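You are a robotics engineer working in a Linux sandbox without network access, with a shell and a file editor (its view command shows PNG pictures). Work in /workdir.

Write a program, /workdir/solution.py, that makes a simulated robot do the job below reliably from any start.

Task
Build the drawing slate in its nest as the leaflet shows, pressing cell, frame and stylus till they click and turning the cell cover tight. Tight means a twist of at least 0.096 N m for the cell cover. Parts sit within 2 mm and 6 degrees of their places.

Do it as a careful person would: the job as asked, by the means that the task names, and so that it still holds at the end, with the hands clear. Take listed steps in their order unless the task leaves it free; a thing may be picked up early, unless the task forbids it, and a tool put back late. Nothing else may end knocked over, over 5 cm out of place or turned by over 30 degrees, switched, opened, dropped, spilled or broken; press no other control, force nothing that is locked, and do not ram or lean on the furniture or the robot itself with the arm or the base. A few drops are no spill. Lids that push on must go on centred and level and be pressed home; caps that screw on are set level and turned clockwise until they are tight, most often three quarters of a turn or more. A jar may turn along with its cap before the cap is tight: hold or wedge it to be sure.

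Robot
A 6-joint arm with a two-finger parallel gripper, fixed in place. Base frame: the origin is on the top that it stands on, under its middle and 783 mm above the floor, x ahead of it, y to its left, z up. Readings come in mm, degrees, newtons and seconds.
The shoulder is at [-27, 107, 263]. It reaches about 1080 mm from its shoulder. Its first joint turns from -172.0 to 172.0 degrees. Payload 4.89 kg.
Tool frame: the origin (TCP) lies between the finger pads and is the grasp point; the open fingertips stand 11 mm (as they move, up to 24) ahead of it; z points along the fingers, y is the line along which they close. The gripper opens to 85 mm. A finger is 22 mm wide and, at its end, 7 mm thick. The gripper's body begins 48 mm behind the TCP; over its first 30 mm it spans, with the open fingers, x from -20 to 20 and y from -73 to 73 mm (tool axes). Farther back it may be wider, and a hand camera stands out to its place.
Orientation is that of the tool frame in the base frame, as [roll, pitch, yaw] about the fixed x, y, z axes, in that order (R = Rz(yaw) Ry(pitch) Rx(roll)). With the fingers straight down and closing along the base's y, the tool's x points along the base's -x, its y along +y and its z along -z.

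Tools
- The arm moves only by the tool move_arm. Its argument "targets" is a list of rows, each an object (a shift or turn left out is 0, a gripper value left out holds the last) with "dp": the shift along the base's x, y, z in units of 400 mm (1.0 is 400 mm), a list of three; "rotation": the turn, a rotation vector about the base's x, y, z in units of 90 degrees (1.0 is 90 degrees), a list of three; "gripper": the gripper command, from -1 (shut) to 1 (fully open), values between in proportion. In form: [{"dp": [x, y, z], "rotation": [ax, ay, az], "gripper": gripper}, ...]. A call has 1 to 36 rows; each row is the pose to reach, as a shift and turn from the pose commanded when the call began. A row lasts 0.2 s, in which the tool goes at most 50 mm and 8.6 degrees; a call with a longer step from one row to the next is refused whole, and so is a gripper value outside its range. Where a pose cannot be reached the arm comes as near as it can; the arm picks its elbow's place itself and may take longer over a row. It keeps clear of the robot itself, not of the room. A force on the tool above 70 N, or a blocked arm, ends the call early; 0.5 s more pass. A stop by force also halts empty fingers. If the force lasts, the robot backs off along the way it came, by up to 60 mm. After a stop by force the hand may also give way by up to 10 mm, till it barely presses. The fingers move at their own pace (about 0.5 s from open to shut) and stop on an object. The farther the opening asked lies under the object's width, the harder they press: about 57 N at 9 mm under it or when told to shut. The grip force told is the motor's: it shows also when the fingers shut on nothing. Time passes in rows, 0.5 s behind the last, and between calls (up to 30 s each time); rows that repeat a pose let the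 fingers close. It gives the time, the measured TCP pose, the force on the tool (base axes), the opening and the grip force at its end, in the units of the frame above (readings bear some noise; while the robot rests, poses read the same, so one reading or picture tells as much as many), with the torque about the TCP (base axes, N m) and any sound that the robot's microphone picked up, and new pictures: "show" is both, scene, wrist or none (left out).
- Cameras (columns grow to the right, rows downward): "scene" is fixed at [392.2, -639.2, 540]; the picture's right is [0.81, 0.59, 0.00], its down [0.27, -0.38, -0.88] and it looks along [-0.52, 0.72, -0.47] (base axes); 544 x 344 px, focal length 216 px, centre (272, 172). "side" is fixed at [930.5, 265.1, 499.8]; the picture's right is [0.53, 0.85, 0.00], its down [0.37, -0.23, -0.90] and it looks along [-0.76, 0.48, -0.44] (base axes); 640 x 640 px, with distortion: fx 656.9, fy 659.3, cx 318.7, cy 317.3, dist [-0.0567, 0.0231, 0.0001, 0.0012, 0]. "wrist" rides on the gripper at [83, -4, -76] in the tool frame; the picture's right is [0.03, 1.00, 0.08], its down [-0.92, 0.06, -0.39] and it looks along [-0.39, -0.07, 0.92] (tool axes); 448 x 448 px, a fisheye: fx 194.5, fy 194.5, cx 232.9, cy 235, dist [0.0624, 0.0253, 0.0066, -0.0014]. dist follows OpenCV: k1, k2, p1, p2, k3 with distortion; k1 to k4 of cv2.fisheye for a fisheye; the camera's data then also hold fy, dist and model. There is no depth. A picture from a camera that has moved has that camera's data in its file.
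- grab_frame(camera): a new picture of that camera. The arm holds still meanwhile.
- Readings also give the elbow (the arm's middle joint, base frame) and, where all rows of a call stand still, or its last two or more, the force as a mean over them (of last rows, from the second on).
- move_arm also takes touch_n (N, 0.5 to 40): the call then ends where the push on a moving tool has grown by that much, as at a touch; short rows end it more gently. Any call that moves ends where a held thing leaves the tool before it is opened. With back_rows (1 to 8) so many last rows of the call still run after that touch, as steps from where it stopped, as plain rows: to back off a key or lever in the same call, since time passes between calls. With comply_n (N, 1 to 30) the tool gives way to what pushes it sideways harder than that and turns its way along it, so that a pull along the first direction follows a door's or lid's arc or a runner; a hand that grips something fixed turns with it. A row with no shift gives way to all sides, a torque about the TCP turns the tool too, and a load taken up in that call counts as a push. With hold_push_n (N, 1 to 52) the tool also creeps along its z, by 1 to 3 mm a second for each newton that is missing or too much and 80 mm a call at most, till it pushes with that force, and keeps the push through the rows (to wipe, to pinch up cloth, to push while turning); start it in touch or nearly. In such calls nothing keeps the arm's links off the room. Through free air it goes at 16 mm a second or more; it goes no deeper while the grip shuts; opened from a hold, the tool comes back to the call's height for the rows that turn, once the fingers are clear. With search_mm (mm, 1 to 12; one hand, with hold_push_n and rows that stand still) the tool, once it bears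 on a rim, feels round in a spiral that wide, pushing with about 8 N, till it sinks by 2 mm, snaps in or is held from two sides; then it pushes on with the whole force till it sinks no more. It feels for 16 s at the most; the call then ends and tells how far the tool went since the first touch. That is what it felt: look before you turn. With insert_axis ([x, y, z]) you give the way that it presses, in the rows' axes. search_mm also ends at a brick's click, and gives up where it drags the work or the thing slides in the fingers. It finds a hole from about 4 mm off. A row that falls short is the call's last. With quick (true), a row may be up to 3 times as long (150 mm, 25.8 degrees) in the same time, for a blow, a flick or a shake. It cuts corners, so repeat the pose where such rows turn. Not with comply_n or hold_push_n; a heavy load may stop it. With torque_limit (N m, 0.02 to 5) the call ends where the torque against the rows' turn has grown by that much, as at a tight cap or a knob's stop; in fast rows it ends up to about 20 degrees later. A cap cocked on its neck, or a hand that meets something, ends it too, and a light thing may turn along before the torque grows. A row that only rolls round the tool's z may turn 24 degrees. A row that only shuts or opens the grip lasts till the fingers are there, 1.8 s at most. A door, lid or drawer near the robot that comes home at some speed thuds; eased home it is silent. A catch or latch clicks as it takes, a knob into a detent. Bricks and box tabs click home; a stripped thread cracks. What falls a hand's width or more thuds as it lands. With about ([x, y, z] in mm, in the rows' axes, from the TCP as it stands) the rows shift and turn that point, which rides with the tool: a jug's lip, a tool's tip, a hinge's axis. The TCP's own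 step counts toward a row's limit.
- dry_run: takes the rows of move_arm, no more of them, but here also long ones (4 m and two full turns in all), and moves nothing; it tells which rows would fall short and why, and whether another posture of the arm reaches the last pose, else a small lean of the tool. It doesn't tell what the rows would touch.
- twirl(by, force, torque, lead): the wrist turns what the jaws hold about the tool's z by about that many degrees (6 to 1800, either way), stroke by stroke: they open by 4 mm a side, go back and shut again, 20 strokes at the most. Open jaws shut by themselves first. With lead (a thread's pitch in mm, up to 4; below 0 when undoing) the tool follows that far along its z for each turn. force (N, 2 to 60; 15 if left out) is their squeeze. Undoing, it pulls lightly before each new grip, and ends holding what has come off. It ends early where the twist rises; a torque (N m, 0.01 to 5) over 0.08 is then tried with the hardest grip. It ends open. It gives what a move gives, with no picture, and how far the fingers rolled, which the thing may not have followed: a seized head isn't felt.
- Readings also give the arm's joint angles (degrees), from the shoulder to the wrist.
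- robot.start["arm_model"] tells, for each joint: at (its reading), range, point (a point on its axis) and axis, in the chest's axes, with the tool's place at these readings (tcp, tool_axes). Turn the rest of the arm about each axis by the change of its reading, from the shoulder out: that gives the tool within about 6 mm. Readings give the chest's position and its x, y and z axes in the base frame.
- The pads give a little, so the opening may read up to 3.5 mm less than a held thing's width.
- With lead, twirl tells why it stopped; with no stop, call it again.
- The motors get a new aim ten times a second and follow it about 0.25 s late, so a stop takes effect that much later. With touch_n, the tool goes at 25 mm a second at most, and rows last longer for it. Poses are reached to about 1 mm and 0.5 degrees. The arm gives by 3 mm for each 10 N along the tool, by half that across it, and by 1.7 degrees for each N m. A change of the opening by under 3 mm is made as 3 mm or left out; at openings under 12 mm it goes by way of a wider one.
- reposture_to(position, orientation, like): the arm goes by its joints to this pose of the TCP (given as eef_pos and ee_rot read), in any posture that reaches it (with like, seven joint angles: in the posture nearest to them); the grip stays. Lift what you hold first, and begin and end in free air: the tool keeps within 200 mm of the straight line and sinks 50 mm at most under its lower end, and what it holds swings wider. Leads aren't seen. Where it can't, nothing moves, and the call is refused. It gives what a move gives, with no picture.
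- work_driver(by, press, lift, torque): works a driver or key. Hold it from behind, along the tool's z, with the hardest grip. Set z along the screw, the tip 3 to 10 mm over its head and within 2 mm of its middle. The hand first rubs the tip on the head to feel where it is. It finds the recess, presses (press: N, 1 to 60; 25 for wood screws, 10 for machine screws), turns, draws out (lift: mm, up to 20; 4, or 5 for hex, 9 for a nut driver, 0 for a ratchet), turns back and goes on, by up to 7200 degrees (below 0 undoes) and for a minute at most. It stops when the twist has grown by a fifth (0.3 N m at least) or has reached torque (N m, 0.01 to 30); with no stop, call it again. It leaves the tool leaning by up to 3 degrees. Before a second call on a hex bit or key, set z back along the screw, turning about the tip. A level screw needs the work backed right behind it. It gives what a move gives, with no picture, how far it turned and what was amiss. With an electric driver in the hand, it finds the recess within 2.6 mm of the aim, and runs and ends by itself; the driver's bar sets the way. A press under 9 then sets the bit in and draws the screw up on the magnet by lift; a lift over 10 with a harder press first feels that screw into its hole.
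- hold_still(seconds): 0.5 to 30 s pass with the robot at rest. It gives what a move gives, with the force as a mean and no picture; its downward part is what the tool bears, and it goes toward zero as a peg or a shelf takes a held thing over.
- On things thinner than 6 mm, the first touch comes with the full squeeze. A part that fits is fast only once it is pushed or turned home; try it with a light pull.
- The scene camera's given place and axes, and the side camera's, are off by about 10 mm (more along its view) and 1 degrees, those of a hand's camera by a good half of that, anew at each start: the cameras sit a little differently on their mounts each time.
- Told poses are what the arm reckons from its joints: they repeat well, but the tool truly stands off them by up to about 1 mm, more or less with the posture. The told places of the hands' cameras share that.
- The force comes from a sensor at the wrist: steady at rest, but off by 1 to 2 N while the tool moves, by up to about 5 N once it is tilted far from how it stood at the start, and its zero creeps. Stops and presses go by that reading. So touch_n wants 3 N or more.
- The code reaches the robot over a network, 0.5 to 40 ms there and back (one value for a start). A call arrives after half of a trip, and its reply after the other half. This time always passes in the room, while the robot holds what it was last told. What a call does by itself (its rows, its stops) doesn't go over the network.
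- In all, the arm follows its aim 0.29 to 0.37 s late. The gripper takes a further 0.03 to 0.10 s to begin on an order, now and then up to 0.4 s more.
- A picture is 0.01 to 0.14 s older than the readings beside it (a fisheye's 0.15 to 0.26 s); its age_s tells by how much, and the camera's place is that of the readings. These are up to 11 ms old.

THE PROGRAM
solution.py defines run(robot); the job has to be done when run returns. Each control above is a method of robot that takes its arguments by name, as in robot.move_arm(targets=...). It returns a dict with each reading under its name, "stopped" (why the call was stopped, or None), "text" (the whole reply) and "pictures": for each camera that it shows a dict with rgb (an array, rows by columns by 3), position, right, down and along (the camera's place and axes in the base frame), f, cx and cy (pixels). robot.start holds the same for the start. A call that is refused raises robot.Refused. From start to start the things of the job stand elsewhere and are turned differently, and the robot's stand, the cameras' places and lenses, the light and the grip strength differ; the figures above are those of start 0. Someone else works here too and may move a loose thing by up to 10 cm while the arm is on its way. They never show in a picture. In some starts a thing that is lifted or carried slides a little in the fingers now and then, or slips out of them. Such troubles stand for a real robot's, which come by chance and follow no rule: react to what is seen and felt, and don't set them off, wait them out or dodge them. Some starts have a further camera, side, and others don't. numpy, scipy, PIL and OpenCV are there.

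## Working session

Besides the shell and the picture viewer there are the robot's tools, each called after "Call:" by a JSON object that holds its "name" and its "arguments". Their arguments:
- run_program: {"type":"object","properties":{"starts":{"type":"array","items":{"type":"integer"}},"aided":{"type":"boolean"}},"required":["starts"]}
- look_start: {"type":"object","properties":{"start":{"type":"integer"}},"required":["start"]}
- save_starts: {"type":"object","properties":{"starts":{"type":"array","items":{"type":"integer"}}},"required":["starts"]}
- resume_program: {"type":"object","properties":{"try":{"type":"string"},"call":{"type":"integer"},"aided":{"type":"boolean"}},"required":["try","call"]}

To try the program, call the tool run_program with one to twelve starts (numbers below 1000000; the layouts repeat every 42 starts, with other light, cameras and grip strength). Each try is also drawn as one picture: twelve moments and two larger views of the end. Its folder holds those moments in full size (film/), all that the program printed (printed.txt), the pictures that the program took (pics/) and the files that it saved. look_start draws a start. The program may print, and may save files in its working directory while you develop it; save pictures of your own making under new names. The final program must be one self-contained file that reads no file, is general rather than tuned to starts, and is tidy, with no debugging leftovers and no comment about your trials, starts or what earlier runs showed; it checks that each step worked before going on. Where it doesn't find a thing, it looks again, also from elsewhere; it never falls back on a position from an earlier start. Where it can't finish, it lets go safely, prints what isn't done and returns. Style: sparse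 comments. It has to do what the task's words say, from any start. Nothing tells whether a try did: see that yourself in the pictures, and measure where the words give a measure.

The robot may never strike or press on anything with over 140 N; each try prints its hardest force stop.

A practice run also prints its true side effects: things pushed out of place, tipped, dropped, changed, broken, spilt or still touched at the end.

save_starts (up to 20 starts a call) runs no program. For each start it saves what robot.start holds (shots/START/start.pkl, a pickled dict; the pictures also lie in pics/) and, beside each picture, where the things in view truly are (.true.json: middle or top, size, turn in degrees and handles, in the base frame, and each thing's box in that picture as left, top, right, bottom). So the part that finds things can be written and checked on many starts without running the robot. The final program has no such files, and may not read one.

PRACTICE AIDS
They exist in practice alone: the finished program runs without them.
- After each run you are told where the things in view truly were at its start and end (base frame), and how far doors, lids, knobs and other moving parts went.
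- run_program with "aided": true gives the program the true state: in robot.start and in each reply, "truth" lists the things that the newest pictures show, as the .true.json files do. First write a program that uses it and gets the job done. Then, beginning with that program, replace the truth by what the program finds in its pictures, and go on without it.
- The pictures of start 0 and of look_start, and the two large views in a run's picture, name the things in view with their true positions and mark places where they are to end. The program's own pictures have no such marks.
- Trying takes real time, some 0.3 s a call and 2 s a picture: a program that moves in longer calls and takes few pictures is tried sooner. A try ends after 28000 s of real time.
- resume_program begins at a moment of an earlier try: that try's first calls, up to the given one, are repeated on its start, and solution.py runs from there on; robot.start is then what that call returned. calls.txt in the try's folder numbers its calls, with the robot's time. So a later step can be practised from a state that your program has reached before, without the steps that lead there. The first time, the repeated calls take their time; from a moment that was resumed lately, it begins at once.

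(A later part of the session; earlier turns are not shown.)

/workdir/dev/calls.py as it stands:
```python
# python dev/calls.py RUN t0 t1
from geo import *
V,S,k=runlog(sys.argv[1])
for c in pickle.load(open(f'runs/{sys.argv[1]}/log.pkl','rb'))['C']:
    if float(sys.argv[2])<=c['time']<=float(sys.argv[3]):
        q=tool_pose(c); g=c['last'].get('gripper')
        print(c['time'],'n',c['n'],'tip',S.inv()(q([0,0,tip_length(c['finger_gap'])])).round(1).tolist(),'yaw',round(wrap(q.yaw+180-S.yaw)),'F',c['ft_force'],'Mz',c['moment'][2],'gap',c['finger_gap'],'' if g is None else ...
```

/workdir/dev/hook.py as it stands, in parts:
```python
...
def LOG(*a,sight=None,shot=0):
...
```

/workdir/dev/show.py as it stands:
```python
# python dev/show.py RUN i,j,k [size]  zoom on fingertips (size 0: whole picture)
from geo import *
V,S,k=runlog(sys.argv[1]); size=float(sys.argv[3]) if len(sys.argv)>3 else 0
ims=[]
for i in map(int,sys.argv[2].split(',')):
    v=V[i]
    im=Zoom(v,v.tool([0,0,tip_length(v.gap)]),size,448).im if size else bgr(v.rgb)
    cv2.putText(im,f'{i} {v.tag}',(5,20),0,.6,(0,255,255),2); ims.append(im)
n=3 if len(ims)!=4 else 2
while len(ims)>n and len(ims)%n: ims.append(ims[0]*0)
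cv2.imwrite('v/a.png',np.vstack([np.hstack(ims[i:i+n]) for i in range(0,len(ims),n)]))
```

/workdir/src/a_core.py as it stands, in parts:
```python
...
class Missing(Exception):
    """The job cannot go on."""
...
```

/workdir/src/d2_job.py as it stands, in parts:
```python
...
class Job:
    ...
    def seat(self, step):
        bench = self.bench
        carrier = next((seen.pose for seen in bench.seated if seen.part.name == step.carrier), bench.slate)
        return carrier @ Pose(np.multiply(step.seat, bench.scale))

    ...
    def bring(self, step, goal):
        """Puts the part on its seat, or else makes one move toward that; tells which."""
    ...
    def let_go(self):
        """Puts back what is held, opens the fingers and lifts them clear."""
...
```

```bash
cd /workdir && cat src/c_arm.py
```

```text
# ---------------------------------------------------------------- arm

GIVE = 0.29  # mm for each newton along the tool


class Arm:
    """Moves the tool, keeping track of the commanded pose that the rows refer to."""

    def __init__(self, robot):
        self.robot, self.reply = robot, robot.start
        self.aim = self.pose
        self.mount, self.balance = Pose(), 1.0
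        self.room = lambda points: np.full(len(points), np.inf)
        self.exits = lambda point: []
        model = robot.start["arm_model"]
        point, axis = np.array(model["point"], float), np.array(model["axis"], float)
        self.shoulder = point[0] + robot.start["chest position"]
        self.offset = (point[6] - point[0]) @ axis[1]
        self.span = sum(norm(np.cross(point[b] - point[a], axis[1])) for a, b in ((1, 3), (3, 4)))
        self.wrist = abs((point[6] - point[4]) @ axis[5])
        self.hand = abs((model["tcp"] - point[5]) @ axis[6])
        camera = robot.start["pictures"]["wrist"]
        lens = self.pose.inv() @ Pose(camera["position"], np.c_[camera["right"], camera["down"], camera["along"]])
        self.eye, housing = lens.p, lens(-14 * UP)
        self.balls = np.array([[0, 0, z, 39] for z in range(-100, -290, -20)] + [[*housing, 28], [50, 0, -105, 18]]
                              + [[-50, y, z, 11] for y in (-7, 7) for z in (-85, -97, -108)]
                              + [[0, y, -62, 24] for y in (-15, 15)], float)
        self.underside = np.r_[lens(corners(range(-21, 22, 3), range(-21, 22, 3), [2])),
                               corners(range(-60, -35, 3), range(-15, 16, 3), [-74])]
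        self.load = np.zeros((0, 4))
        self.sounds = ""

    @property
    def pose(self):
        return tool_pose(self.reply)

    @property
    def gap(self):
        return self.reply["finger_gap"]

    @property
    def tip(self):
        """Height of the fingertips' lowest corner."""
        return self.pose(corners((-11, 11), [0], [tip_length(self.gap)]))[:, 2].min()

    def bearing(self, p):
        """Angle of the first joint that brings the wrist over p."""
        v = np.asarray(p) - self.shoulder
        return heading(v) - np.degrees(np.arcsin(min(1.0, self.offset / np.hypot(*v[:2]))))

    def posture(self, pose):
        """Spare reach (mm) and the last joint's angle at a pose."""
        along = pose.R[:, 2]
        centre = pose.p - self.hand * along
        out, side, _ = turn([0, 0, self.bearing(centre)]).T
        link = unit(np.cross(along, side))
        arm = centre - self.wrist * link - self.shoulder
        roll = np.degrees(np.arctan2(np.cross(pose.R[:, 0], link) @ along, -pose.R[:, 0] @ link))
        stretch = np.hypot(arm @ out, arm[2])
        return min(self.span - stretch, stretch - 190), roll

    def clearance(self, pose, gap):
        finger = np.linspace([0, 42 + gap / 10, -62, 23], [0, gap / 2 + 3, tip_length(gap) - 7, 13], 5)
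        finger[-1, 3] = 4
        balls = np.r_[self.balls, self.load, finger, finger * [1, -1, 1, 1]]
        return np.min(self.room(pose(balls[:, :3])) - balls[:, 3]) - 5

    def strain(self, pose, gap=0.0, rises=(0,)):
        """Grows as a pose, or one so far above it, nears the arm's limits or the leaflet; infinite beyond them."""
        spare, roll = self.posture(pose)
        room = min(self.clearance(pose.shifted(rise * UP), gap) for rise in rises)
        margins = np.array([spare - 8, 168 - abs(roll), 2 * room])
        return np.inf if margins.min() < 0 else np.maximum(0, 20 - margins).sum() / 3 + abs(roll) / 60

    def allows(self, pose, gap=0.0, rises=(0,)):
        return self.strain(pose, gap, rises) < np.inf

    def line(self, a, b, step=45.0, spin=8.0):
        """Poses from a to b, rolling the way that the last joint's range permits."""
        def split(pose):
            lean = swing(-UP, pose.R[:, 2])
            roll = wrap(heading(-turn(-lean) @ pose.R[:, 0]) - self.bearing(pose.p))
            return np.r_[pose.p, lean, roll + self.bearing(pose.p)]
        a, b = split(a), split(b)
        count = max(1, int(np.ceil(max(norm((b - a)[:3]) / step, norm((b - a)[3:]) * 1.1 / spin))))
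        return [Pose(x[:3], turn(x[3:6]) @ down(x[6])) for x in np.linspace(a, b, count + 1)[1:]]

    def follow(self, poses, gap=None, **options):
        """Runs the poses as rows; tells why the arm stopped early, if it did."""
        for first in range(0, len(poses), 36):
            part = poses[first:first + 36]
            rows = [{"dp": ((q.p - self.aim.p) / 400).tolist(),
                     "rotation": (turn_of(q.R @ self.aim.R.T) / 90).tolist()} for q in part]
            if gap is not None:
                rows = [dict(row, gripper=float(np.clip(gap / 42.5 - 1, -1, 1))) for row in rows]
            try:
                self.reply = self.robot.move_arm(targets=rows, **options)
            except self.robot.Refused as refusal:
                raise Trouble(str(refusal)) from refusal
            self.sounds += str(self.reply.get("heard", ""))
            short = [line for line in self.reply["text"].splitlines() if "out of reach" in line]
            stopped = self.reply["stopped"] or " ".join(short)
            self.aim = self.pose if stopped else part[-1]
            if "left the tool" in stopped and len(self.load):
                raise Trouble("it slipped out of the fingers")
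            if stopped:
                return stopped
        return ""

    def through(self, poses, gap=None, step=45.0):
        """Moves through free air."""
        rows = [q for a, b in zip([self.aim] + poses, poses) for q in self.line(a, b, step)]
        stopped = self.follow(rows + rows[-1:] * 2, gap)
        if norm(self.pose.p - self.aim.p) > 1.3 or norm(turn_of(self.pose.R @ self.aim.R.T)) > 1:
            self.aim = self.pose
        if stopped:
            raise Trouble(stopped)

    def travel(self, goal, level, gap=None):
        """Goes up to the level, over to the goal round the leaflet, and down."""
        start, end = (q.shifted(UP * max(0.0, level - q.p[2])) for q in (self.aim, goal))
        narrow, wide = sorted((self.gap, self.gap if gap is None else gap))
        if wide > narrow + 2 and start.p[2] > self.aim.p[2] + 1:
            self.through([start])

        def margin(route, gap=narrow):
            rows = [q for a, b in zip(route, route[1:]) for q in self.line(a, b, 15, 10)]
            return min(0.0, *(min(self.clearance(q, gap), self.posture(q)[0] - 4) for q in rows))
        if margin([start, end, goal], wide) == 0:
            return self.through([start, end, goal], gap)
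        ways = [(start.p, end.p), (start.p, start.p), (end.p, end.p)]
        ways += itertools.product([start.p] + self.exits(start.p), [end.p] + self.exits(end.p))
        route = max(([start, Pose(a, start.R), Pose(b, end.R), end] for a, b in ways), key=margin)
        if margin(route + [goal]) < margin([start, start]) - 6:
            raise Trouble("there is no way for the arm")
        self.through(route, gap if gap == narrow else None)
        self.through([end, end, goal], gap)

    def settle(self, goal, gap=None):
        """Comes to a pose closely; the joints ignore tiny steps, so each try starts from a little way off."""
        for count, angle in enumerate((90, 270, 45, 225, 135, 315, 0, 180)):
            aside = goal.shifted(turn([0, 0, self.bearing(goal.p) + angle]) @ [2, 0, 3])
            self.through([aside, aside, goal], gap, 20)
            if apart(goal.p, self.pose.p) < 0.3 + 0.05 * count:
                break

    def shift(self, by, step=20.0, **options):
        return self.follow(self.line(self.aim, self.aim.shifted(by), step), **options)

    def feel(self, depth, step=1.2, up=UP):
        """Tells whether sinking met something; the sensor is noisy on the move, so an early touch has to repeat."""
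        end = self.aim.p @ up - depth
        touched = self.shift(-depth * up, step, touch_n=3.5)
        if touched and self.aim.p @ up > end + 5:
            touched = self.shift((end - self.aim.p @ up) * up, step, touch_n=3.5)
        return bool(touched)

    def sink(self, goal, up=UP):
        """Feels its way down to just the goal's height; tells whether it met something."""
        for _ in range(3):
            short = (self.pose.p - goal.p) @ up
            if short > 0.3 and self.feel(short, 1.5, up):
                return True
        return False

    def jaws(self, gap):
        self.follow([self.aim] * 3, gap)

    def push(self, force, poses=None, **options):
        """Bears down with a force; the commanded pose then lies deeper than the tool by the arm's give."""
        stopped = self.follow(poses or [self.aim] * 6, hold_push_n=force, **options)
        along = self.aim.R[:, 2]
        unloaded = self.pose.p - GIVE * np.array(self.reply["ft_force"])
        self.aim = self.aim.shifted(along * ((unloaded - self.aim.p) @ along))
        return stopped

    def look(self):
        picture = self.robot.grab_frame(camera="wrist")["pictures"]["wrist"]
        return View(picture, self.pose, self.gap, self.mount, self.balance)
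```

```bash
cd /workdir && python dev/calls.py 065_start91 846 880; python dev/show.py 065_start91 106,107,108,109 | tail -1
```

```text
847.0 n 5 tip [49.6, 13.3, 28.3] yaw -75 F [-0.4, 0.6, -0.4] Mz 0.03 gap 26.5  18.1   
848.7 n 5 tip [49.7, 13.6, 22.8] yaw -75 F [-0.8, 1.1, -0.4] Mz 0.03 gap 26.5  18.0   
850.4 n 5 tip [49.6, 13.8, 22.9] yaw -75 F [0.1, 0.5, 0.0] Mz 0.02 gap 26.5  18.0   
852.0 n 5 tip [49.5, 13.6, 23.1] yaw -75 F [-0.5, 0.6, -0.3] Mz 0.03 gap 26.5  17.8   
853.7 n 5 tip [49.2, 13.8, 23.1] yaw -75 F [-0.6, 0.9, -0.4] Mz 0.03 gap 26.5  18.2   
855.4 n 5 tip [49.3, 13.5, 23.0] yaw -75 F [-0.6, 0.7, -0.6] Mz 0.03 gap 26.5  17.9   
857.0 n 5 tip [49.5, 13.6, 23.0] yaw -75 F [-0.3, 1.0, -0.4] Mz 0.03 gap 26.5  18.3   
858.7 n 5 tip [49.4, 13.6, 23.9] yaw -75 F [-0.2, 0.7, -0.3] Mz 0.03 gap 26.5  17.6   
860.4 n 5 tip [49.7, 13.7, 23.8] yaw -75 F [-0.6, 0.8, -0.2] Mz 0.03 gap 26.5  17.7   
862.3 n 6 tip [49.8, 13.5, 17.6] yaw -75 F [-0.4, 1.4, -0.4] Mz 0.03 gap 26.5  17.4 {'touch_n': 3.5}  
863.8 n 3 tip [49.8, 13.5, 18.0] yaw -75 F [-0.5, 1.3, -0.3] Mz 0.03 gap 31.3 31.4 0.1   
865.6 n 6 tip [49.6, 13.6, 34.0] yaw -75 F [-0.8, 0.9, -0.6] Mz 0.01 gap 31.3  0.0   
867.0 n 3 tip [49.7, 13.6, 35.9] yaw -75 F [-0.6, 1.1, -0.6] Mz 0.01 gap 31.3  0.0   
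870.0 n 11 tip [20.7, -63.6, 35.6] yaw -109 F [-0.7, 0.4, -0.2] Mz 0.03 gap 31.3  0.1   
872.0 n 5 tip [21.1, -63.7, 40.0] yaw -109 F [0.2, 0.6, -0.5] Mz 0.03 gap 85.3 85.0 0.0   
876.3 n 12 tip [49.4, 13.9, 48.5] yaw -79 F [-0.4, 1.3, -0.1] Mz 0.03 gap 85.3 85.0 0.1   
878.0 n 5 tip [49.6, 14.0, 40.3] yaw -79 F [-0.5, 0.5, -0.4] Mz 0.04 gap 85.3 85.0 0.1   
879.8 n 3 tip [49.6, 14.0, 40.3] yaw -79 F [-0.5, 0.7, -0.4] Mz 0.03 gap 85.3 85.0 0.1   
```

View /workdir/v/a.png

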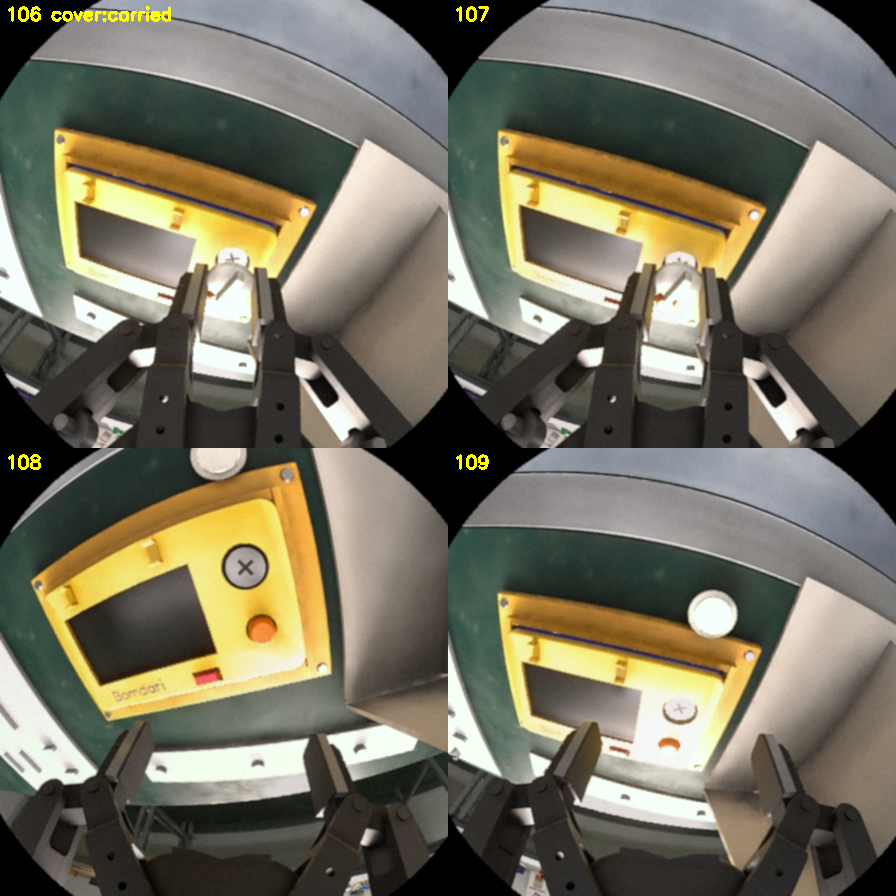

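```bash
cd /workdir && python dev/hop.py 064; python dev/hop.py 065; cat dev/hop.py; for r in runs/064_* runs/065_*; do echo $r $(grep -B4 "CHECK cover" $r/printed.txt | grep -E "poke|CHECK cover" | head -2 | cut -c1-70); done
```

```text
64/101 y-60 key0 cov-1; 64/108 y-75 key1 cov-1; 64/114 y-59 key0 cov2; 64/123 y-59 key0 cov1; 64/42 y-59 key0 cov0; 64/55 y-60 key0 cov-5; 64/56 y-44 key0 cov0; 64/60 y45 key1 cov-1; 64/63 y-44 key0 cov0; 64/64 y-59 key0 cov0; 64/65 y-59 key0 cov3; 64/73 y-60 key0 cov0
65/100 y-60 key0 cov0; 65/85 y-59 key0 cov-4; 65/87 y-60 key0 cov0; 65/88 y-45 key0 cov1; 65/89 y-60 key0 cov2; 65/90 y-59 key0 cov0; 65/91 y-74 key0 cov-171; 65/91 y-74 key-1 cov-2; 65/92 y-60 key0 cov0; 65/93 y-60 key0 cov0; 65/94 y-59 key0 cov0; 65/95 y-44 key0 cov1; 65/99 y-59 key0 cov1
import glob,pickle,re,sys,numpy as np
row=[]
for f in sorted(glob.glob(f'runs/{sys.argv[1]}*/log.txt')):
    r=f.split('/')[1]
    if int(r[:3])<33: continue
    T=open(f).read().splitlines(); name=None; D=None
    for l in T:
        w=l.split()
        if len(w)>3 and w[2]=='inspect': name=w[3]
        if len(w)>3 and w[2]=='choose': yaw=w[-1]
        if len(w)>3 and w[2]=='poke' and name=='cover':
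            D=D or pickle.load(open(f[:-3]+'pkl','rb')); L=D['L']; i=int(w[1][1:])
            def g(i,n,step):
                for j in range(i,i+4*step,step):
                    for t in (L[j]['truth'] or []) if 0<=j<len(L) else []:
                        if t['name']==n: return t
            a,b=g(i,'erase key',-1),g(i+1,'erase key',1); c,d=g(i,'cell cover',-1),g(i+1,'cell cover',1)
            if a and b: row.append('%s y%d key%d cov%d'%(r.replace('_start','/')[1:],float(yaw),(b['yaw']-a['yaw']+180)%360-180,(d['yaw']-c['yaw']+180)%360-180))
print('; '.join(row))
runs/064_start101
runs/064_start108
runs/064_start114
runs/064_start123
runs/064_start42
runs/064_start55
runs/064_start56
runs/064_start60
runs/064_start63
runs/064_start64
runs/064_start65
runs/064_start73
runs/065_start100
runs/065_start85
runs/065_start87
runs/065_start88
runs/065_start89
runs/065_start90
runs/065_start91
runs/065_start92
runs/065_start93
runs/065_start94
runs/065_start95
runs/065_start99
```

```bash
cd /workdir && cat dev/lg.sh; ls runs/065_start91 | head -20; cat dev/build.sh; cat dev/mkresume.py
```

```text
# sh dev/lg.sh RUN [from-time] [to-time]
awk -v a=${2:-0} -v b=${3:-99999} '$1>=a && $1<=b' /workdir/runs/$1/log.txt | sed 's/ False//; s/ -\?0\.00 tilt/ t/; s/\(\.[0-9]\)[0-9]/\1/g; s/\[ /[/g; s/ \]/]/g' | cut -c1-150
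calls.txt
film
film.png
log.pkl
log.txt
pics
printed.txt
solution.py
cd /workdir
if [ "$1" = final ]; then cat src/*.py | grep -v 'LOG(' > solution.py; else cat src/*.py dev/hook.py > solution.py; fi
if [ "$1" = drop ]; then echo "DROPS='$2'.split(',');COUNT=$3;SEED=${4:-0}" >> solution.py; cat dev/drop.py >> solution.py; fi
python -c "import ast;ast.parse(open('solution.py').read())" && wc -l solution.py
# python dev/mkresume.py RUN T : after build.sh, append the state of RUN at the trouble at time T; prints the call to resume from
from geo import *
import base64
run,t=sys.argv[1],float(sys.argv[2]); d=pickle.load(open(f'runs/{run}/log.pkl','rb')); B=[b for b in d['B'] if b['t']<=t][-1]
st=pickle.load(open(f"shots/{int(run.split('start')[1])%42}/start.pkl",'rb'))
X=dict(B=B,S=d['L'][0]['S'],mount=d['L'][-1]['mount'],balance=d['L'][-1]['balance'],model=st['arm_model'])
open('solution.py','a').write('''
import base64
_X=pickle.loads(base64.b64decode(%r))
def _ri(self,robot):
    robot.start=dict(robot.r.start,pictures=robot.grab_frame(camera='wrist')['pictures'],arm_model=_X['model'],truth=[1]); _i(self,robot)
    n=len(_X['B']['seated']); self.done,self.todo=self.todo[:n],self.todo[n:%s]
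Job.__init__=_ri
def _rb(b,arm):
    B=_X['B']; b.arm=arm; b.slate=Pose(*_X['S'][:2]); b.scale=_X['S'][2]; b.parts=make_parts(b.scale); b.posts=B['posts']; b.to_leaflet=Pose(*B['leaf']); b.surveys=1
    arm.room=lambda p: box_distance(b.to_leaflet(p) - [230, 2, 160], [230, 5, 165]); arm.exits=b.exits; arm.mount=Pose(*_X['mount']); arm.balance=_X['balance']
    un=lambda x: Sighting(b.parts[x['name']],Pose(x['p'],x['R']),x['views'])
    b.leads={n:[un(x) for x in l] for n,l in B['leads'].items()}; b.seated=[un(x) for x in B['seated']]; n=B['seen']['name']; b.strayed={n}
    b.leads[n][0].pose=Pose([*arm.pose.p[:2],b.slate.p[2]])
Bench.__init__=_rb
'''%(base64.b64encode(pickle.dumps(X)),'n+1' if 'all' not in sys.argv else ''))
print([l.split()[0] for l in open(f'runs/{run}/calls.txt') if 'move_arm' in l and float(l.split()[1])<=t+.6][-1])
```

```bash
cd /workdir && for r in runs/064_* runs/065_*; do echo ${r#runs/} $(awk '/inspect cover/{c=1} /inspect stylus/{c=0} c&&/carried/{h=$0} c&&/ poke /{print h; print}' $r/log.txt | head -2 | sed 's/^ *[0-9.]* #[0-9]* //' | cut -c1-80); done
```

```text
064_start101 carried -0.08 | hand [ 6.02 0.23 -4.91] -28 tilt 0 poke 0 0 [-2.6 -0.42 -4.1 ] slid 0.50
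064_start108 carried 0.23 | hand [ 0.41 0.38 -6.64] -165 tilt 0 poke 0 0 [-0.05 -0.27 -4.35] slid 0.00
064_start114 carried -0.17 | hand [-0.35 0.59 -6.63] 151 tilt 0 poke 0 0 [-0.24 -0.13 -5.71] slid 1.00
064_start123 carried 0.06 | hand [-0.66 -0.45 -6.49] 89 tilt 0 poke 0 0 [-0.32 0.34 -4.31] slid 0.00
064_start42 carried 0.13 | hand [-0.58 -0.46 -6.89] 89 tilt 0 poke 0 0 [-0.13 -0.27 -4.79] slid 0.00
064_start55 carried -0.50 | hand [ 0.91 -0.26 -6.26] -178 tilt 0 poke 0 0 [-0.05 -0.19 -4.27] slid 0.00
064_start56 carried 0.36 | hand [-1.03 0.01 -7.05] -120 tilt 0 poke 0 0 [-0.38 0.3 -3.86] slid 0.00
064_start60 carried -0.14 | hand [ 1.3 0.38 -3.66] 165 tilt 2 poke 0 0 [-2.52 -0.18 -4.44] slid 0.00
064_start63 carried 0.08 | hand [ 0.63 0.07 -6.71] -46 tilt 0 poke 0 0 [-0.32 -0.23 -3.92] slid 0.00
064_start64 carried -0.49 | hand [ 0.33 -0.17 -7.05] -105 tilt 0 poke 0 0 [ 0.09 -0.46 -4.68] slid 0.00
064_start65 carried 0.13 | hand [ 0.33 -0.6 -6.11] -30 tilt 0 poke 0 0 [-0.31 0.17 -4.51] slid 0.00
064_start73 carried -0.09 | hand [ 0.42 -0.29 -7.7 ] 166 tilt 0 poke 0 0 [ 0.15 -0.09 -4.76] slid 1.00
065_start100 carried -0.57 | hand [ 0. 0.03 -7.14] 0 tilt 0 poke 0 0 [ 0.27 -0.13 -3.65] slid 0.00
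065_start85 carried 0.13 | hand [-0.01 -0.22 -7.02] 134 tilt 0 poke 0 0 [-0.04 -0.34 -4.88] slid 0.00
065_start87 carried 0.17 | hand [-0.27 -0.5 -5.82] 90 tilt 0 poke 0 0 [-0.03 -0.12 -4.12] slid 0.00
065_start88 carried -0.31 | hand [ 0.41 0.15 -6.7 ] -1 tilt 1 poke 0 0 [-0.02 -0.03 -4.19] slid 0.00
065_start89 carried -0.50 | hand [-0.39 -0.2 -7.32] -180 tilt 0 poke 0 0 [-0.13 0.07 -4.11] slid 0.00
065_start90 carried -0.13 | hand [-0.25 -0.26 -7.16] 120 tilt 0 poke 0 0 [-0.04 0.26 -4.85] slid 0.00
065_start91 carried 0.11 | hand [ 0.18 0.45 -6.42] -30 tilt 1 poke 0 0 [-0.74 -0.11 -3.71] slid 0.00
065_start92 carried 0.19 | hand [ 0.12 0.02 -7.77] 164 tilt 1 poke 0 0 [ 0.22 -0.07 -3.75] slid 0.00
065_start93 carried -0.48 | hand [ 0.94 0.26 -6.82] 0 tilt 0 poke 0 0 [ 0.01 0.04 -4.1 ] slid 0.50
065_start94 carried 0.37 | hand [ 7.84 -0.26 -5.23] 165 tilt 7 poke 0 0 [-1.35 0.37 -4.71] slid 0.00
065_start95 carried -0.11 | hand [ 0.08 -0.14 -7.45] 135 tilt 0 poke 0 0 [-0.76 -0.02 -4.11] slid 0.00
065_start99 carried 0.36 | hand [-0.3 -0.36 -7.01] 164 tilt 0 poke 0 0 [ 0.08 0.06 -4.9 ] slid 0.00
```

```bash
cd /workdir && awk '$2>=858 && $2<=873' runs/065_start91/calls.txt | cut -c1-120; cat > solution.py <<'E'
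def run(robot):
    def show(tag):
        r=robot.grab_frame(camera="wrist")
        print(tag, r.get("time"), [ {k:t[k] for k in t if k in ("middle","yaw","tilt","top","turn")} for t in r["truth"] if t["name"]=="cell cover"])
    show("a")
    robot.hold_still(seconds=1); show("b")
E
```

```text
476 858.7 s move_arm
477 860.4 s move_arm
478 860.4 s grab_frame
479 862.3 s move_arm
480 863.8 s move_arm
481 865.6 s move_arm
482 867.0 s move_arm
483 870.0 s move_arm
484 872.0 s move_arm
485 872.1 s grab_frame
```

Call:
{"name": "resume_program", "arguments": {"try": "065_start91", "call": 480, "aided": true}}

```text
start 91: the program ran to its end; ended at 865 s after 3 calls; force stops 0; side effects: none; picture: runs/066_start91/film.png
truly, at the start (base frame, mm): round magnet middle [599.0, -423.0, 7.0], turned -36.0 degrees; round magnet middle [673.0, -486.0, 7.0], turned 155.0 degrees; slate circuit board middle [499.0, -339.0, 7.0], turned -41.0 degrees; erase key middle [524.0, -440.0, -2.0], turned -73.0 degrees; lock slider middle [642.0, -440.0, 6.0], turned 34.0 degrees; screen panel middle [405.0, -272.0, 7.0], turned 127.0 degrees; coin cell middle [745.0, -543.0, 6.0], turned -38.0 degrees; slate frame middle [587.0, -228.0, 6.0], turned 148.0 degrees; cell cover middle [644.0, -532.0, -1.0], turned 25.0 degrees; stylus middle [442.0, -124.0, 1.0], turned 166.0 degrees
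truly, at the end (base frame, mm): round magnet middle [730.0, -358.0, 4.0], turned 34.0 degrees; round magnet middle [695.0, -336.0, 4.0], turned -150.0 degrees; slate circuit board middle [768.0, -384.0, 8.0], turned -33.0 degrees; erase key middle [759.0, -398.0, 14.0], turned 84.0 degrees; lock slider middle [720.0, -394.0, 10.0], turned -33.0 degrees; screen panel middle [713.0, -348.0, 10.0], turned 147.0 degrees; coin cell middle [776.0, -371.0, 9.0], turned 177.0 degrees; slate frame middle [727.0, -356.0, 15.0], turned -33.0 degrees; cell cover middle [811.0, -323.0, -1.0], turned -129.0 degrees; stylus middle [442.0, -124.0, 1.0], turned 166.0 degrees; slate back middle [727.0, -356.0, 6.0], turned -33.0 degrees; small parts board middle [690.0, -500.0, -2.0], turned -38.0 degrees; slate leaflet middle [1007.0, -527.0, 135.0], turned -33.0 degrees; front shell middle [987.0, -147.0, 2.0], turned -40.0 degrees; toy handle number three middle [1023.0, -173.0, -2.0], turned 142.0 degrees; slate parts board middle [459.0, -271.0, 1.0], turned -32.0 degrees
a None [{'yaw': -129.0, 'tilt': 180}]
b None [{'yaw': -129.0, 'tilt': 180}]
```

```bash
cd /workdir && cat dev/hook.py; sh dev/lg.sh 065_start91 800 842
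```

```text
# ---- dev hook
import pickle,traceback
np.set_printoptions(suppress=True,precision=2,linewidth=200)
NAMES=dict(magnet='round magnet',cell='coin cell',cover='cell cover',key='erase key',slider='lock slider',stylus='stylus',board='slate circuit board',screen='screen panel',frame='slate frame')
_L=[];_T=[];_S=[];_J=[]
def _look(self):
    r=self.robot.grab_frame(camera='wrist'); pic=r['pictures']['wrist']
    _L.append(dict(tag='',pic=pic,p=self.pose.p,R=self.pose.R,gap=self.gap,truth=r.get('truth'),mount=(self.mount.p.copy(),self.mount.R.copy()),balance=self.balance))
    v=View(pic,self.pose,self.gap,self.mount,self.balance); v.i=len(_L)-1
    return v
Arm.look=_look
def LOG(*a,sight=None,shot=0):
    job=_J[0]; arm=job.arm; a=list(a)
    if shot and arm.robot.start.get('truth'): 
        arm.look(); n=job.holding; _L[-1]['tag']=n+':'+a[0]
        T=[t for t in _L[-1]['truth'] if t['name']==NAMES[n]]
        if T:
            t=min(T,key=lambda t:np.linalg.norm(t['centre']-arm.pose.p)); a+=['| hand',arm.pose.inv()(t['centre'])-[0,0,tip_length(arm.gap)],round(wrap(t['yaw']-arm.pose.yaw)),'tilt',t['tilt']]
    if sight:
        _S.append(dict(tag=a[0],name=sight.part.name,p=sight.pose.p,R=sight.pose.R,size=sight.part.size,views=[v.i for v in sight.views]))
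        T=[t for t in _L[-1]['truth'] or [] if t['name']==NAMES[sight.part.name]]
        if T:
            c=sight.pose(UP*sight.part.size[2]*(1 if sight.part.name=='frame' else .5)); t=min(T,key=lambda t:np.linalg.norm(t['centre']-c))
            a+=['| err',c-t['centre'],wrap(sight.pose.yaw-t['yaw'],sight.part.period or 1e-3),'tilt',t['tilt']]
    _T.append(f"{arm.reply['time']:5.0f} #{len(_L)-1} "+' '.join(f'{x:.2f}' if isinstance(x,float) else ' '.join(str(x).split()) for x in a))
_B=[]
def _pk(s): return dict(name=s.part.name,body=None if not s.part.body else s.part.body.R,p=s.pose.p,R=s.pose.R,views=s.views and [getattr(v,'i',v) for v in s.views])
_unc=Job.uncovered
def _u(self,name):
    seen=_unc(self,name); b=self.bench
    _B.append(dict(t=self.arm.reply['time'],seen=_pk(seen),leads={n:[_pk(s) for s in l] for n,l in b.leads.items()},seated=[_pk(s) for s in b.seated],posts=list(b.posts),leaf=(b.to_leaflet.p,b.to_leaflet.R)))
    return seen
Job.uncovered=_u
_pick=Job.pick
def _p(self,seen,*a): self.holding=seen.part.name; return _pick(self,seen,*a)
Job.pick=_p
_init=Job.__init__
def _i(self,robot): _init(self,robot); _J.append(self)
Job.__init__=_i
_C=[]
class _Spy:
    def __init__(s,r): s.r=r
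    def __getattr__(s,n): return getattr(s.r,n)
    def move_arm(s,**k):
        r=s.r.move_arm(**k); T=k.pop('targets')
        _C.append(dict({n:r.get(n) for n in ('time','eef_pos','ee_rot','ft_force','moment','finger_gap','grasp_force','stopped','heard','text')},n=len(T),last=T[-1],opt=k))
        return r
_run=run
def run(robot):
    try: _run(_Spy(robot))
    except Exception: _T.append(traceback.format_exc()); print(traceback.format_exc()[-500:])
    b=_J[0].bench
    if b: _L[0]['S']=(b.slate.p,b.slate.R,b.scale)
    pickle.dump(dict(L=_L,S=_S,C=_C,B=_B),open('log.pkl','wb')); open('log.txt','w').write('\n'.join(_T)+'\n')
    print('troubles',sum('TROUBLE' in t for t in _T))
2:- Leaflet same in all layouts: 1 back(in nest) 2 two magnets 3 board (black ring toward stylus edge=+y slate) 4 cell(+ up, click) 5 slider+key 6 screen 7 frame(click) 8 cover(turn) 9 stylus (tip to -x slate, click)
3-- All 42 layouts were saved (shots/0..41) => tally says no new layout left; say so in the closing words.
4:- key on side: layouts 16,24,32; slider on side: 2,15,20,24,35; cover tilted 26; far reach: 17,30,29,15,10
5-- vertical reach: radius 925 from (60,0) at tcp z=50. j6 = q1 - yaw, +-175. Leaflet stand (260 high) right at +x end of nest.
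6-- back size 141..158 long. dev/cam0.py (Cam), dev/ba0.py, dev/mont.py helpers; v/ for scratch images
7-- run_program: ~3 min for 225 calls+56 pics. Print little (output returns into context).
8-- Use aided=true for experiments (keeps the tally clean).
9-- tip ahead of TCP by gap (table z=-3): 85:10.9 70.5:16.3 60.8:18.9 45:22 30:23.8 20:24.3 14:24.5 7:24.4 0:23.9 ; gap=(g+1)*42.5
10-- Contact with gap<30 is very stiff: touch at 25mm/s = 127 N (!), 10 mm/s ok; plain position pushes of 1-2mm -> 70N stops. hold_push_n works (commanded pose ends 0.3mm/N deeper than measured: resync in free air).
--
--
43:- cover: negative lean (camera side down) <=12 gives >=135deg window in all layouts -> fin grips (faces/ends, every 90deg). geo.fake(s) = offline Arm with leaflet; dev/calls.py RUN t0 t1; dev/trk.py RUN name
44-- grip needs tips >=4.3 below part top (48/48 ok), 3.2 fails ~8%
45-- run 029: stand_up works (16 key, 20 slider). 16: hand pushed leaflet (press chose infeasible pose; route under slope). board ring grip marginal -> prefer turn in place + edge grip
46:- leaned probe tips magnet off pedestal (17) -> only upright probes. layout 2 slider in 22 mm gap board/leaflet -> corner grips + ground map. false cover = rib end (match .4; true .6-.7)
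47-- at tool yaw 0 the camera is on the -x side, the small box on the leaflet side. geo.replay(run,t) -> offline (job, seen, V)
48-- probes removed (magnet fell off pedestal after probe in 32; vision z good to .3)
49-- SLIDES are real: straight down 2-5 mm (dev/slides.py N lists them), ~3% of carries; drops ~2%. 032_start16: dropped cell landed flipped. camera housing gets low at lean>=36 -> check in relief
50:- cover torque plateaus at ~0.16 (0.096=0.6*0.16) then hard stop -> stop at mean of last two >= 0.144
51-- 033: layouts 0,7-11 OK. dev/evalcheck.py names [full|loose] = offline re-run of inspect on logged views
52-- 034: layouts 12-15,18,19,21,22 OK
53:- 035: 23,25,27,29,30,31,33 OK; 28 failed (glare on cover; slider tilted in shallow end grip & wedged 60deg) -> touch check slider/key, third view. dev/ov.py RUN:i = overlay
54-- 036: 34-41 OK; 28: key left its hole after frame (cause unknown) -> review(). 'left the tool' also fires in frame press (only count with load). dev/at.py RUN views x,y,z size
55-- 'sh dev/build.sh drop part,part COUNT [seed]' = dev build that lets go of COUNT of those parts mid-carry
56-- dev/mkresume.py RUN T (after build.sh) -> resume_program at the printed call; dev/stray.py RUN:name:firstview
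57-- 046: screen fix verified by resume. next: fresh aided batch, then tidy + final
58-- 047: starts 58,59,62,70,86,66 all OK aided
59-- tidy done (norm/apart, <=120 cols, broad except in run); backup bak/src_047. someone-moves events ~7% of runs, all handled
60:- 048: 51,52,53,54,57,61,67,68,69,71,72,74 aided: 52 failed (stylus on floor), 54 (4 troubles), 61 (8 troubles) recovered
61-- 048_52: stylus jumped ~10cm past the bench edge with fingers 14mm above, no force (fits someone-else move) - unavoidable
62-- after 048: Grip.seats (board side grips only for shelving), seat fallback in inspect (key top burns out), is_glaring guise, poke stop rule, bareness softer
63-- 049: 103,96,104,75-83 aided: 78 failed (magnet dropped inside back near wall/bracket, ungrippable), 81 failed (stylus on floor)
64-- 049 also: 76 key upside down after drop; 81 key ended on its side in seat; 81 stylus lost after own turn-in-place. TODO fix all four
  806 #101 inspect frame [0.0 -0.3 9.4] 0.1 0.9 [0.5 0.4] | err [-0.3 0.3 -0.2] 0.2 tilt 0
  806 #101 CHECK frame [0.0 -0.3 0.5] 0.1 1.0
  812 #103 inspect cover [25.5 -192.8 -7.2] 57.7 0.0 [0.6 0.5] | err [-0.5 -0.0 -1.4] t 0
  812 #103 choose 5.8 26.3 [0. 0. 24.8] lean 0.0 yaw -74.8
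  818 #104 pre [-0.1 -0. 0.0] [0.5 0.5 0.6] | err [-0.6 -0.0 -1.3] t 0
  836 #104 touched -0.8
  840 #105 grip [-0.1 0. 0.0] 0.1 18.5 | hand [0.5 -0.2 -6.8] -30 tilt 1
```

```bash
cd /workdir && cat > dev/rel.py <<'E'

import random
def _install(self, step):
    global COVER_GAP
    goal=self.seat(step); rnd=random.Random(SEED)
    for trial in range(TRIALS):
        COVER_GAP=rnd.choice(GAPS)
        self.arm.sounds, self.blocked = "", []
        self.regrips, self.doubts, self.drags, self.threaded, self.righted = 0, 5, 0, False, False
        try: self.bring(step, goal)
        except Trouble as e: LOG('TROUBLE', str(e)); self.let_go()
    raise Missing('end')
Job.install=_install
E
sh dev/build.sh && python dev/mkresume.py 065_start91 812.5 && echo "SEED=1;TRIALS=50;GAPS=[3.7,4.4,5.2,6]" >> solution.py && cat dev/rel.py >> solution.py; grep -n "leads\[n\]\[0\].pose" solution.py | cut -c1-100; sed -i 's/^    b.leads\[n\]\[0\].pose=Pose.*$/    pass/' solution.py
```

```text
1759 solution.py
448
1772:    b.leads[n][0].pose=Pose([*arm.pose.p[:2],b.slate.p[2]])
```

Call:
{"name": "resume_program", "arguments": {"try": "065_start91", "call": 448, "aided": true}}

```text
start 91: the program ran to its end; ended at 1959 s after 765 calls; force stops 0; side effects: none; picture: runs/067_start91/film.png
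truly, at the start (base frame, mm): round magnet middle [599.0, -423.0, 7.0], turned -36.0 degrees; round magnet middle [673.0, -486.0, 7.0], turned 155.0 degrees; slate circuit board middle [499.0, -339.0, 7.0], turned -41.0 degrees; erase key middle [524.0, -440.0, -2.0], turned -73.0 degrees; lock slider middle [642.0, -440.0, 6.0], turned 34.0 degrees; screen panel middle [405.0, -272.0, 7.0], turned 127.0 degrees; coin cell middle [745.0, -543.0, 6.0], turned -38.0 degrees; slate frame middle [587.0, -228.0, 6.0], turned 148.0 degrees; cell cover middle [644.0, -532.0, -1.0], turned 25.0 degrees; stylus middle [442.0, -124.0, 1.0], turned 166.0 degrees
truly, at the end (base frame, mm): round magnet middle [776.0, -358.0, 12.0], turned -43.0 degrees; round magnet middle [789.0, -318.0, 12.0], turned 133.0 degrees; slate circuit board middle [762.0, -402.0, 16.0], turned -108.0 degrees; erase key middle [746.0, -396.0, 22.0], turned -36.0 degrees; lock slider middle [739.0, -358.0, 17.0], turned -108.0 degrees; screen panel middle [782.0, -337.0, 17.0], turned 72.0 degrees; coin cell middle [775.0, -406.0, 17.0], turned 103.0 degrees; slate frame middle [777.0, -354.0, 22.0], turned -108.0 degrees; cell cover middle [775.0, -343.0, 26.0], turned -142.0 degrees; stylus middle [442.0, -124.0, 1.0], turned 166.0 degrees; slate back middle [777.0, -354.0, 13.0], turned -108.0 degrees; small parts board middle [690.0, -500.0, -2.0], turned -38.0 degrees; slate parts board middle [459.0, -271.0, 1.0], turned -32.0 degrees; slate leaflet middle [1007.0, -527.0, 135.0], turned -33.0 degrees; battery middle [724.0, -29.0, 2.0], turned 151.0 degrees; battery middle [1016.0, -181.0, 2.0], turned 142.0 degrees
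Stopped: the cover is out of reach. Not done: cover.
troubles 1
```

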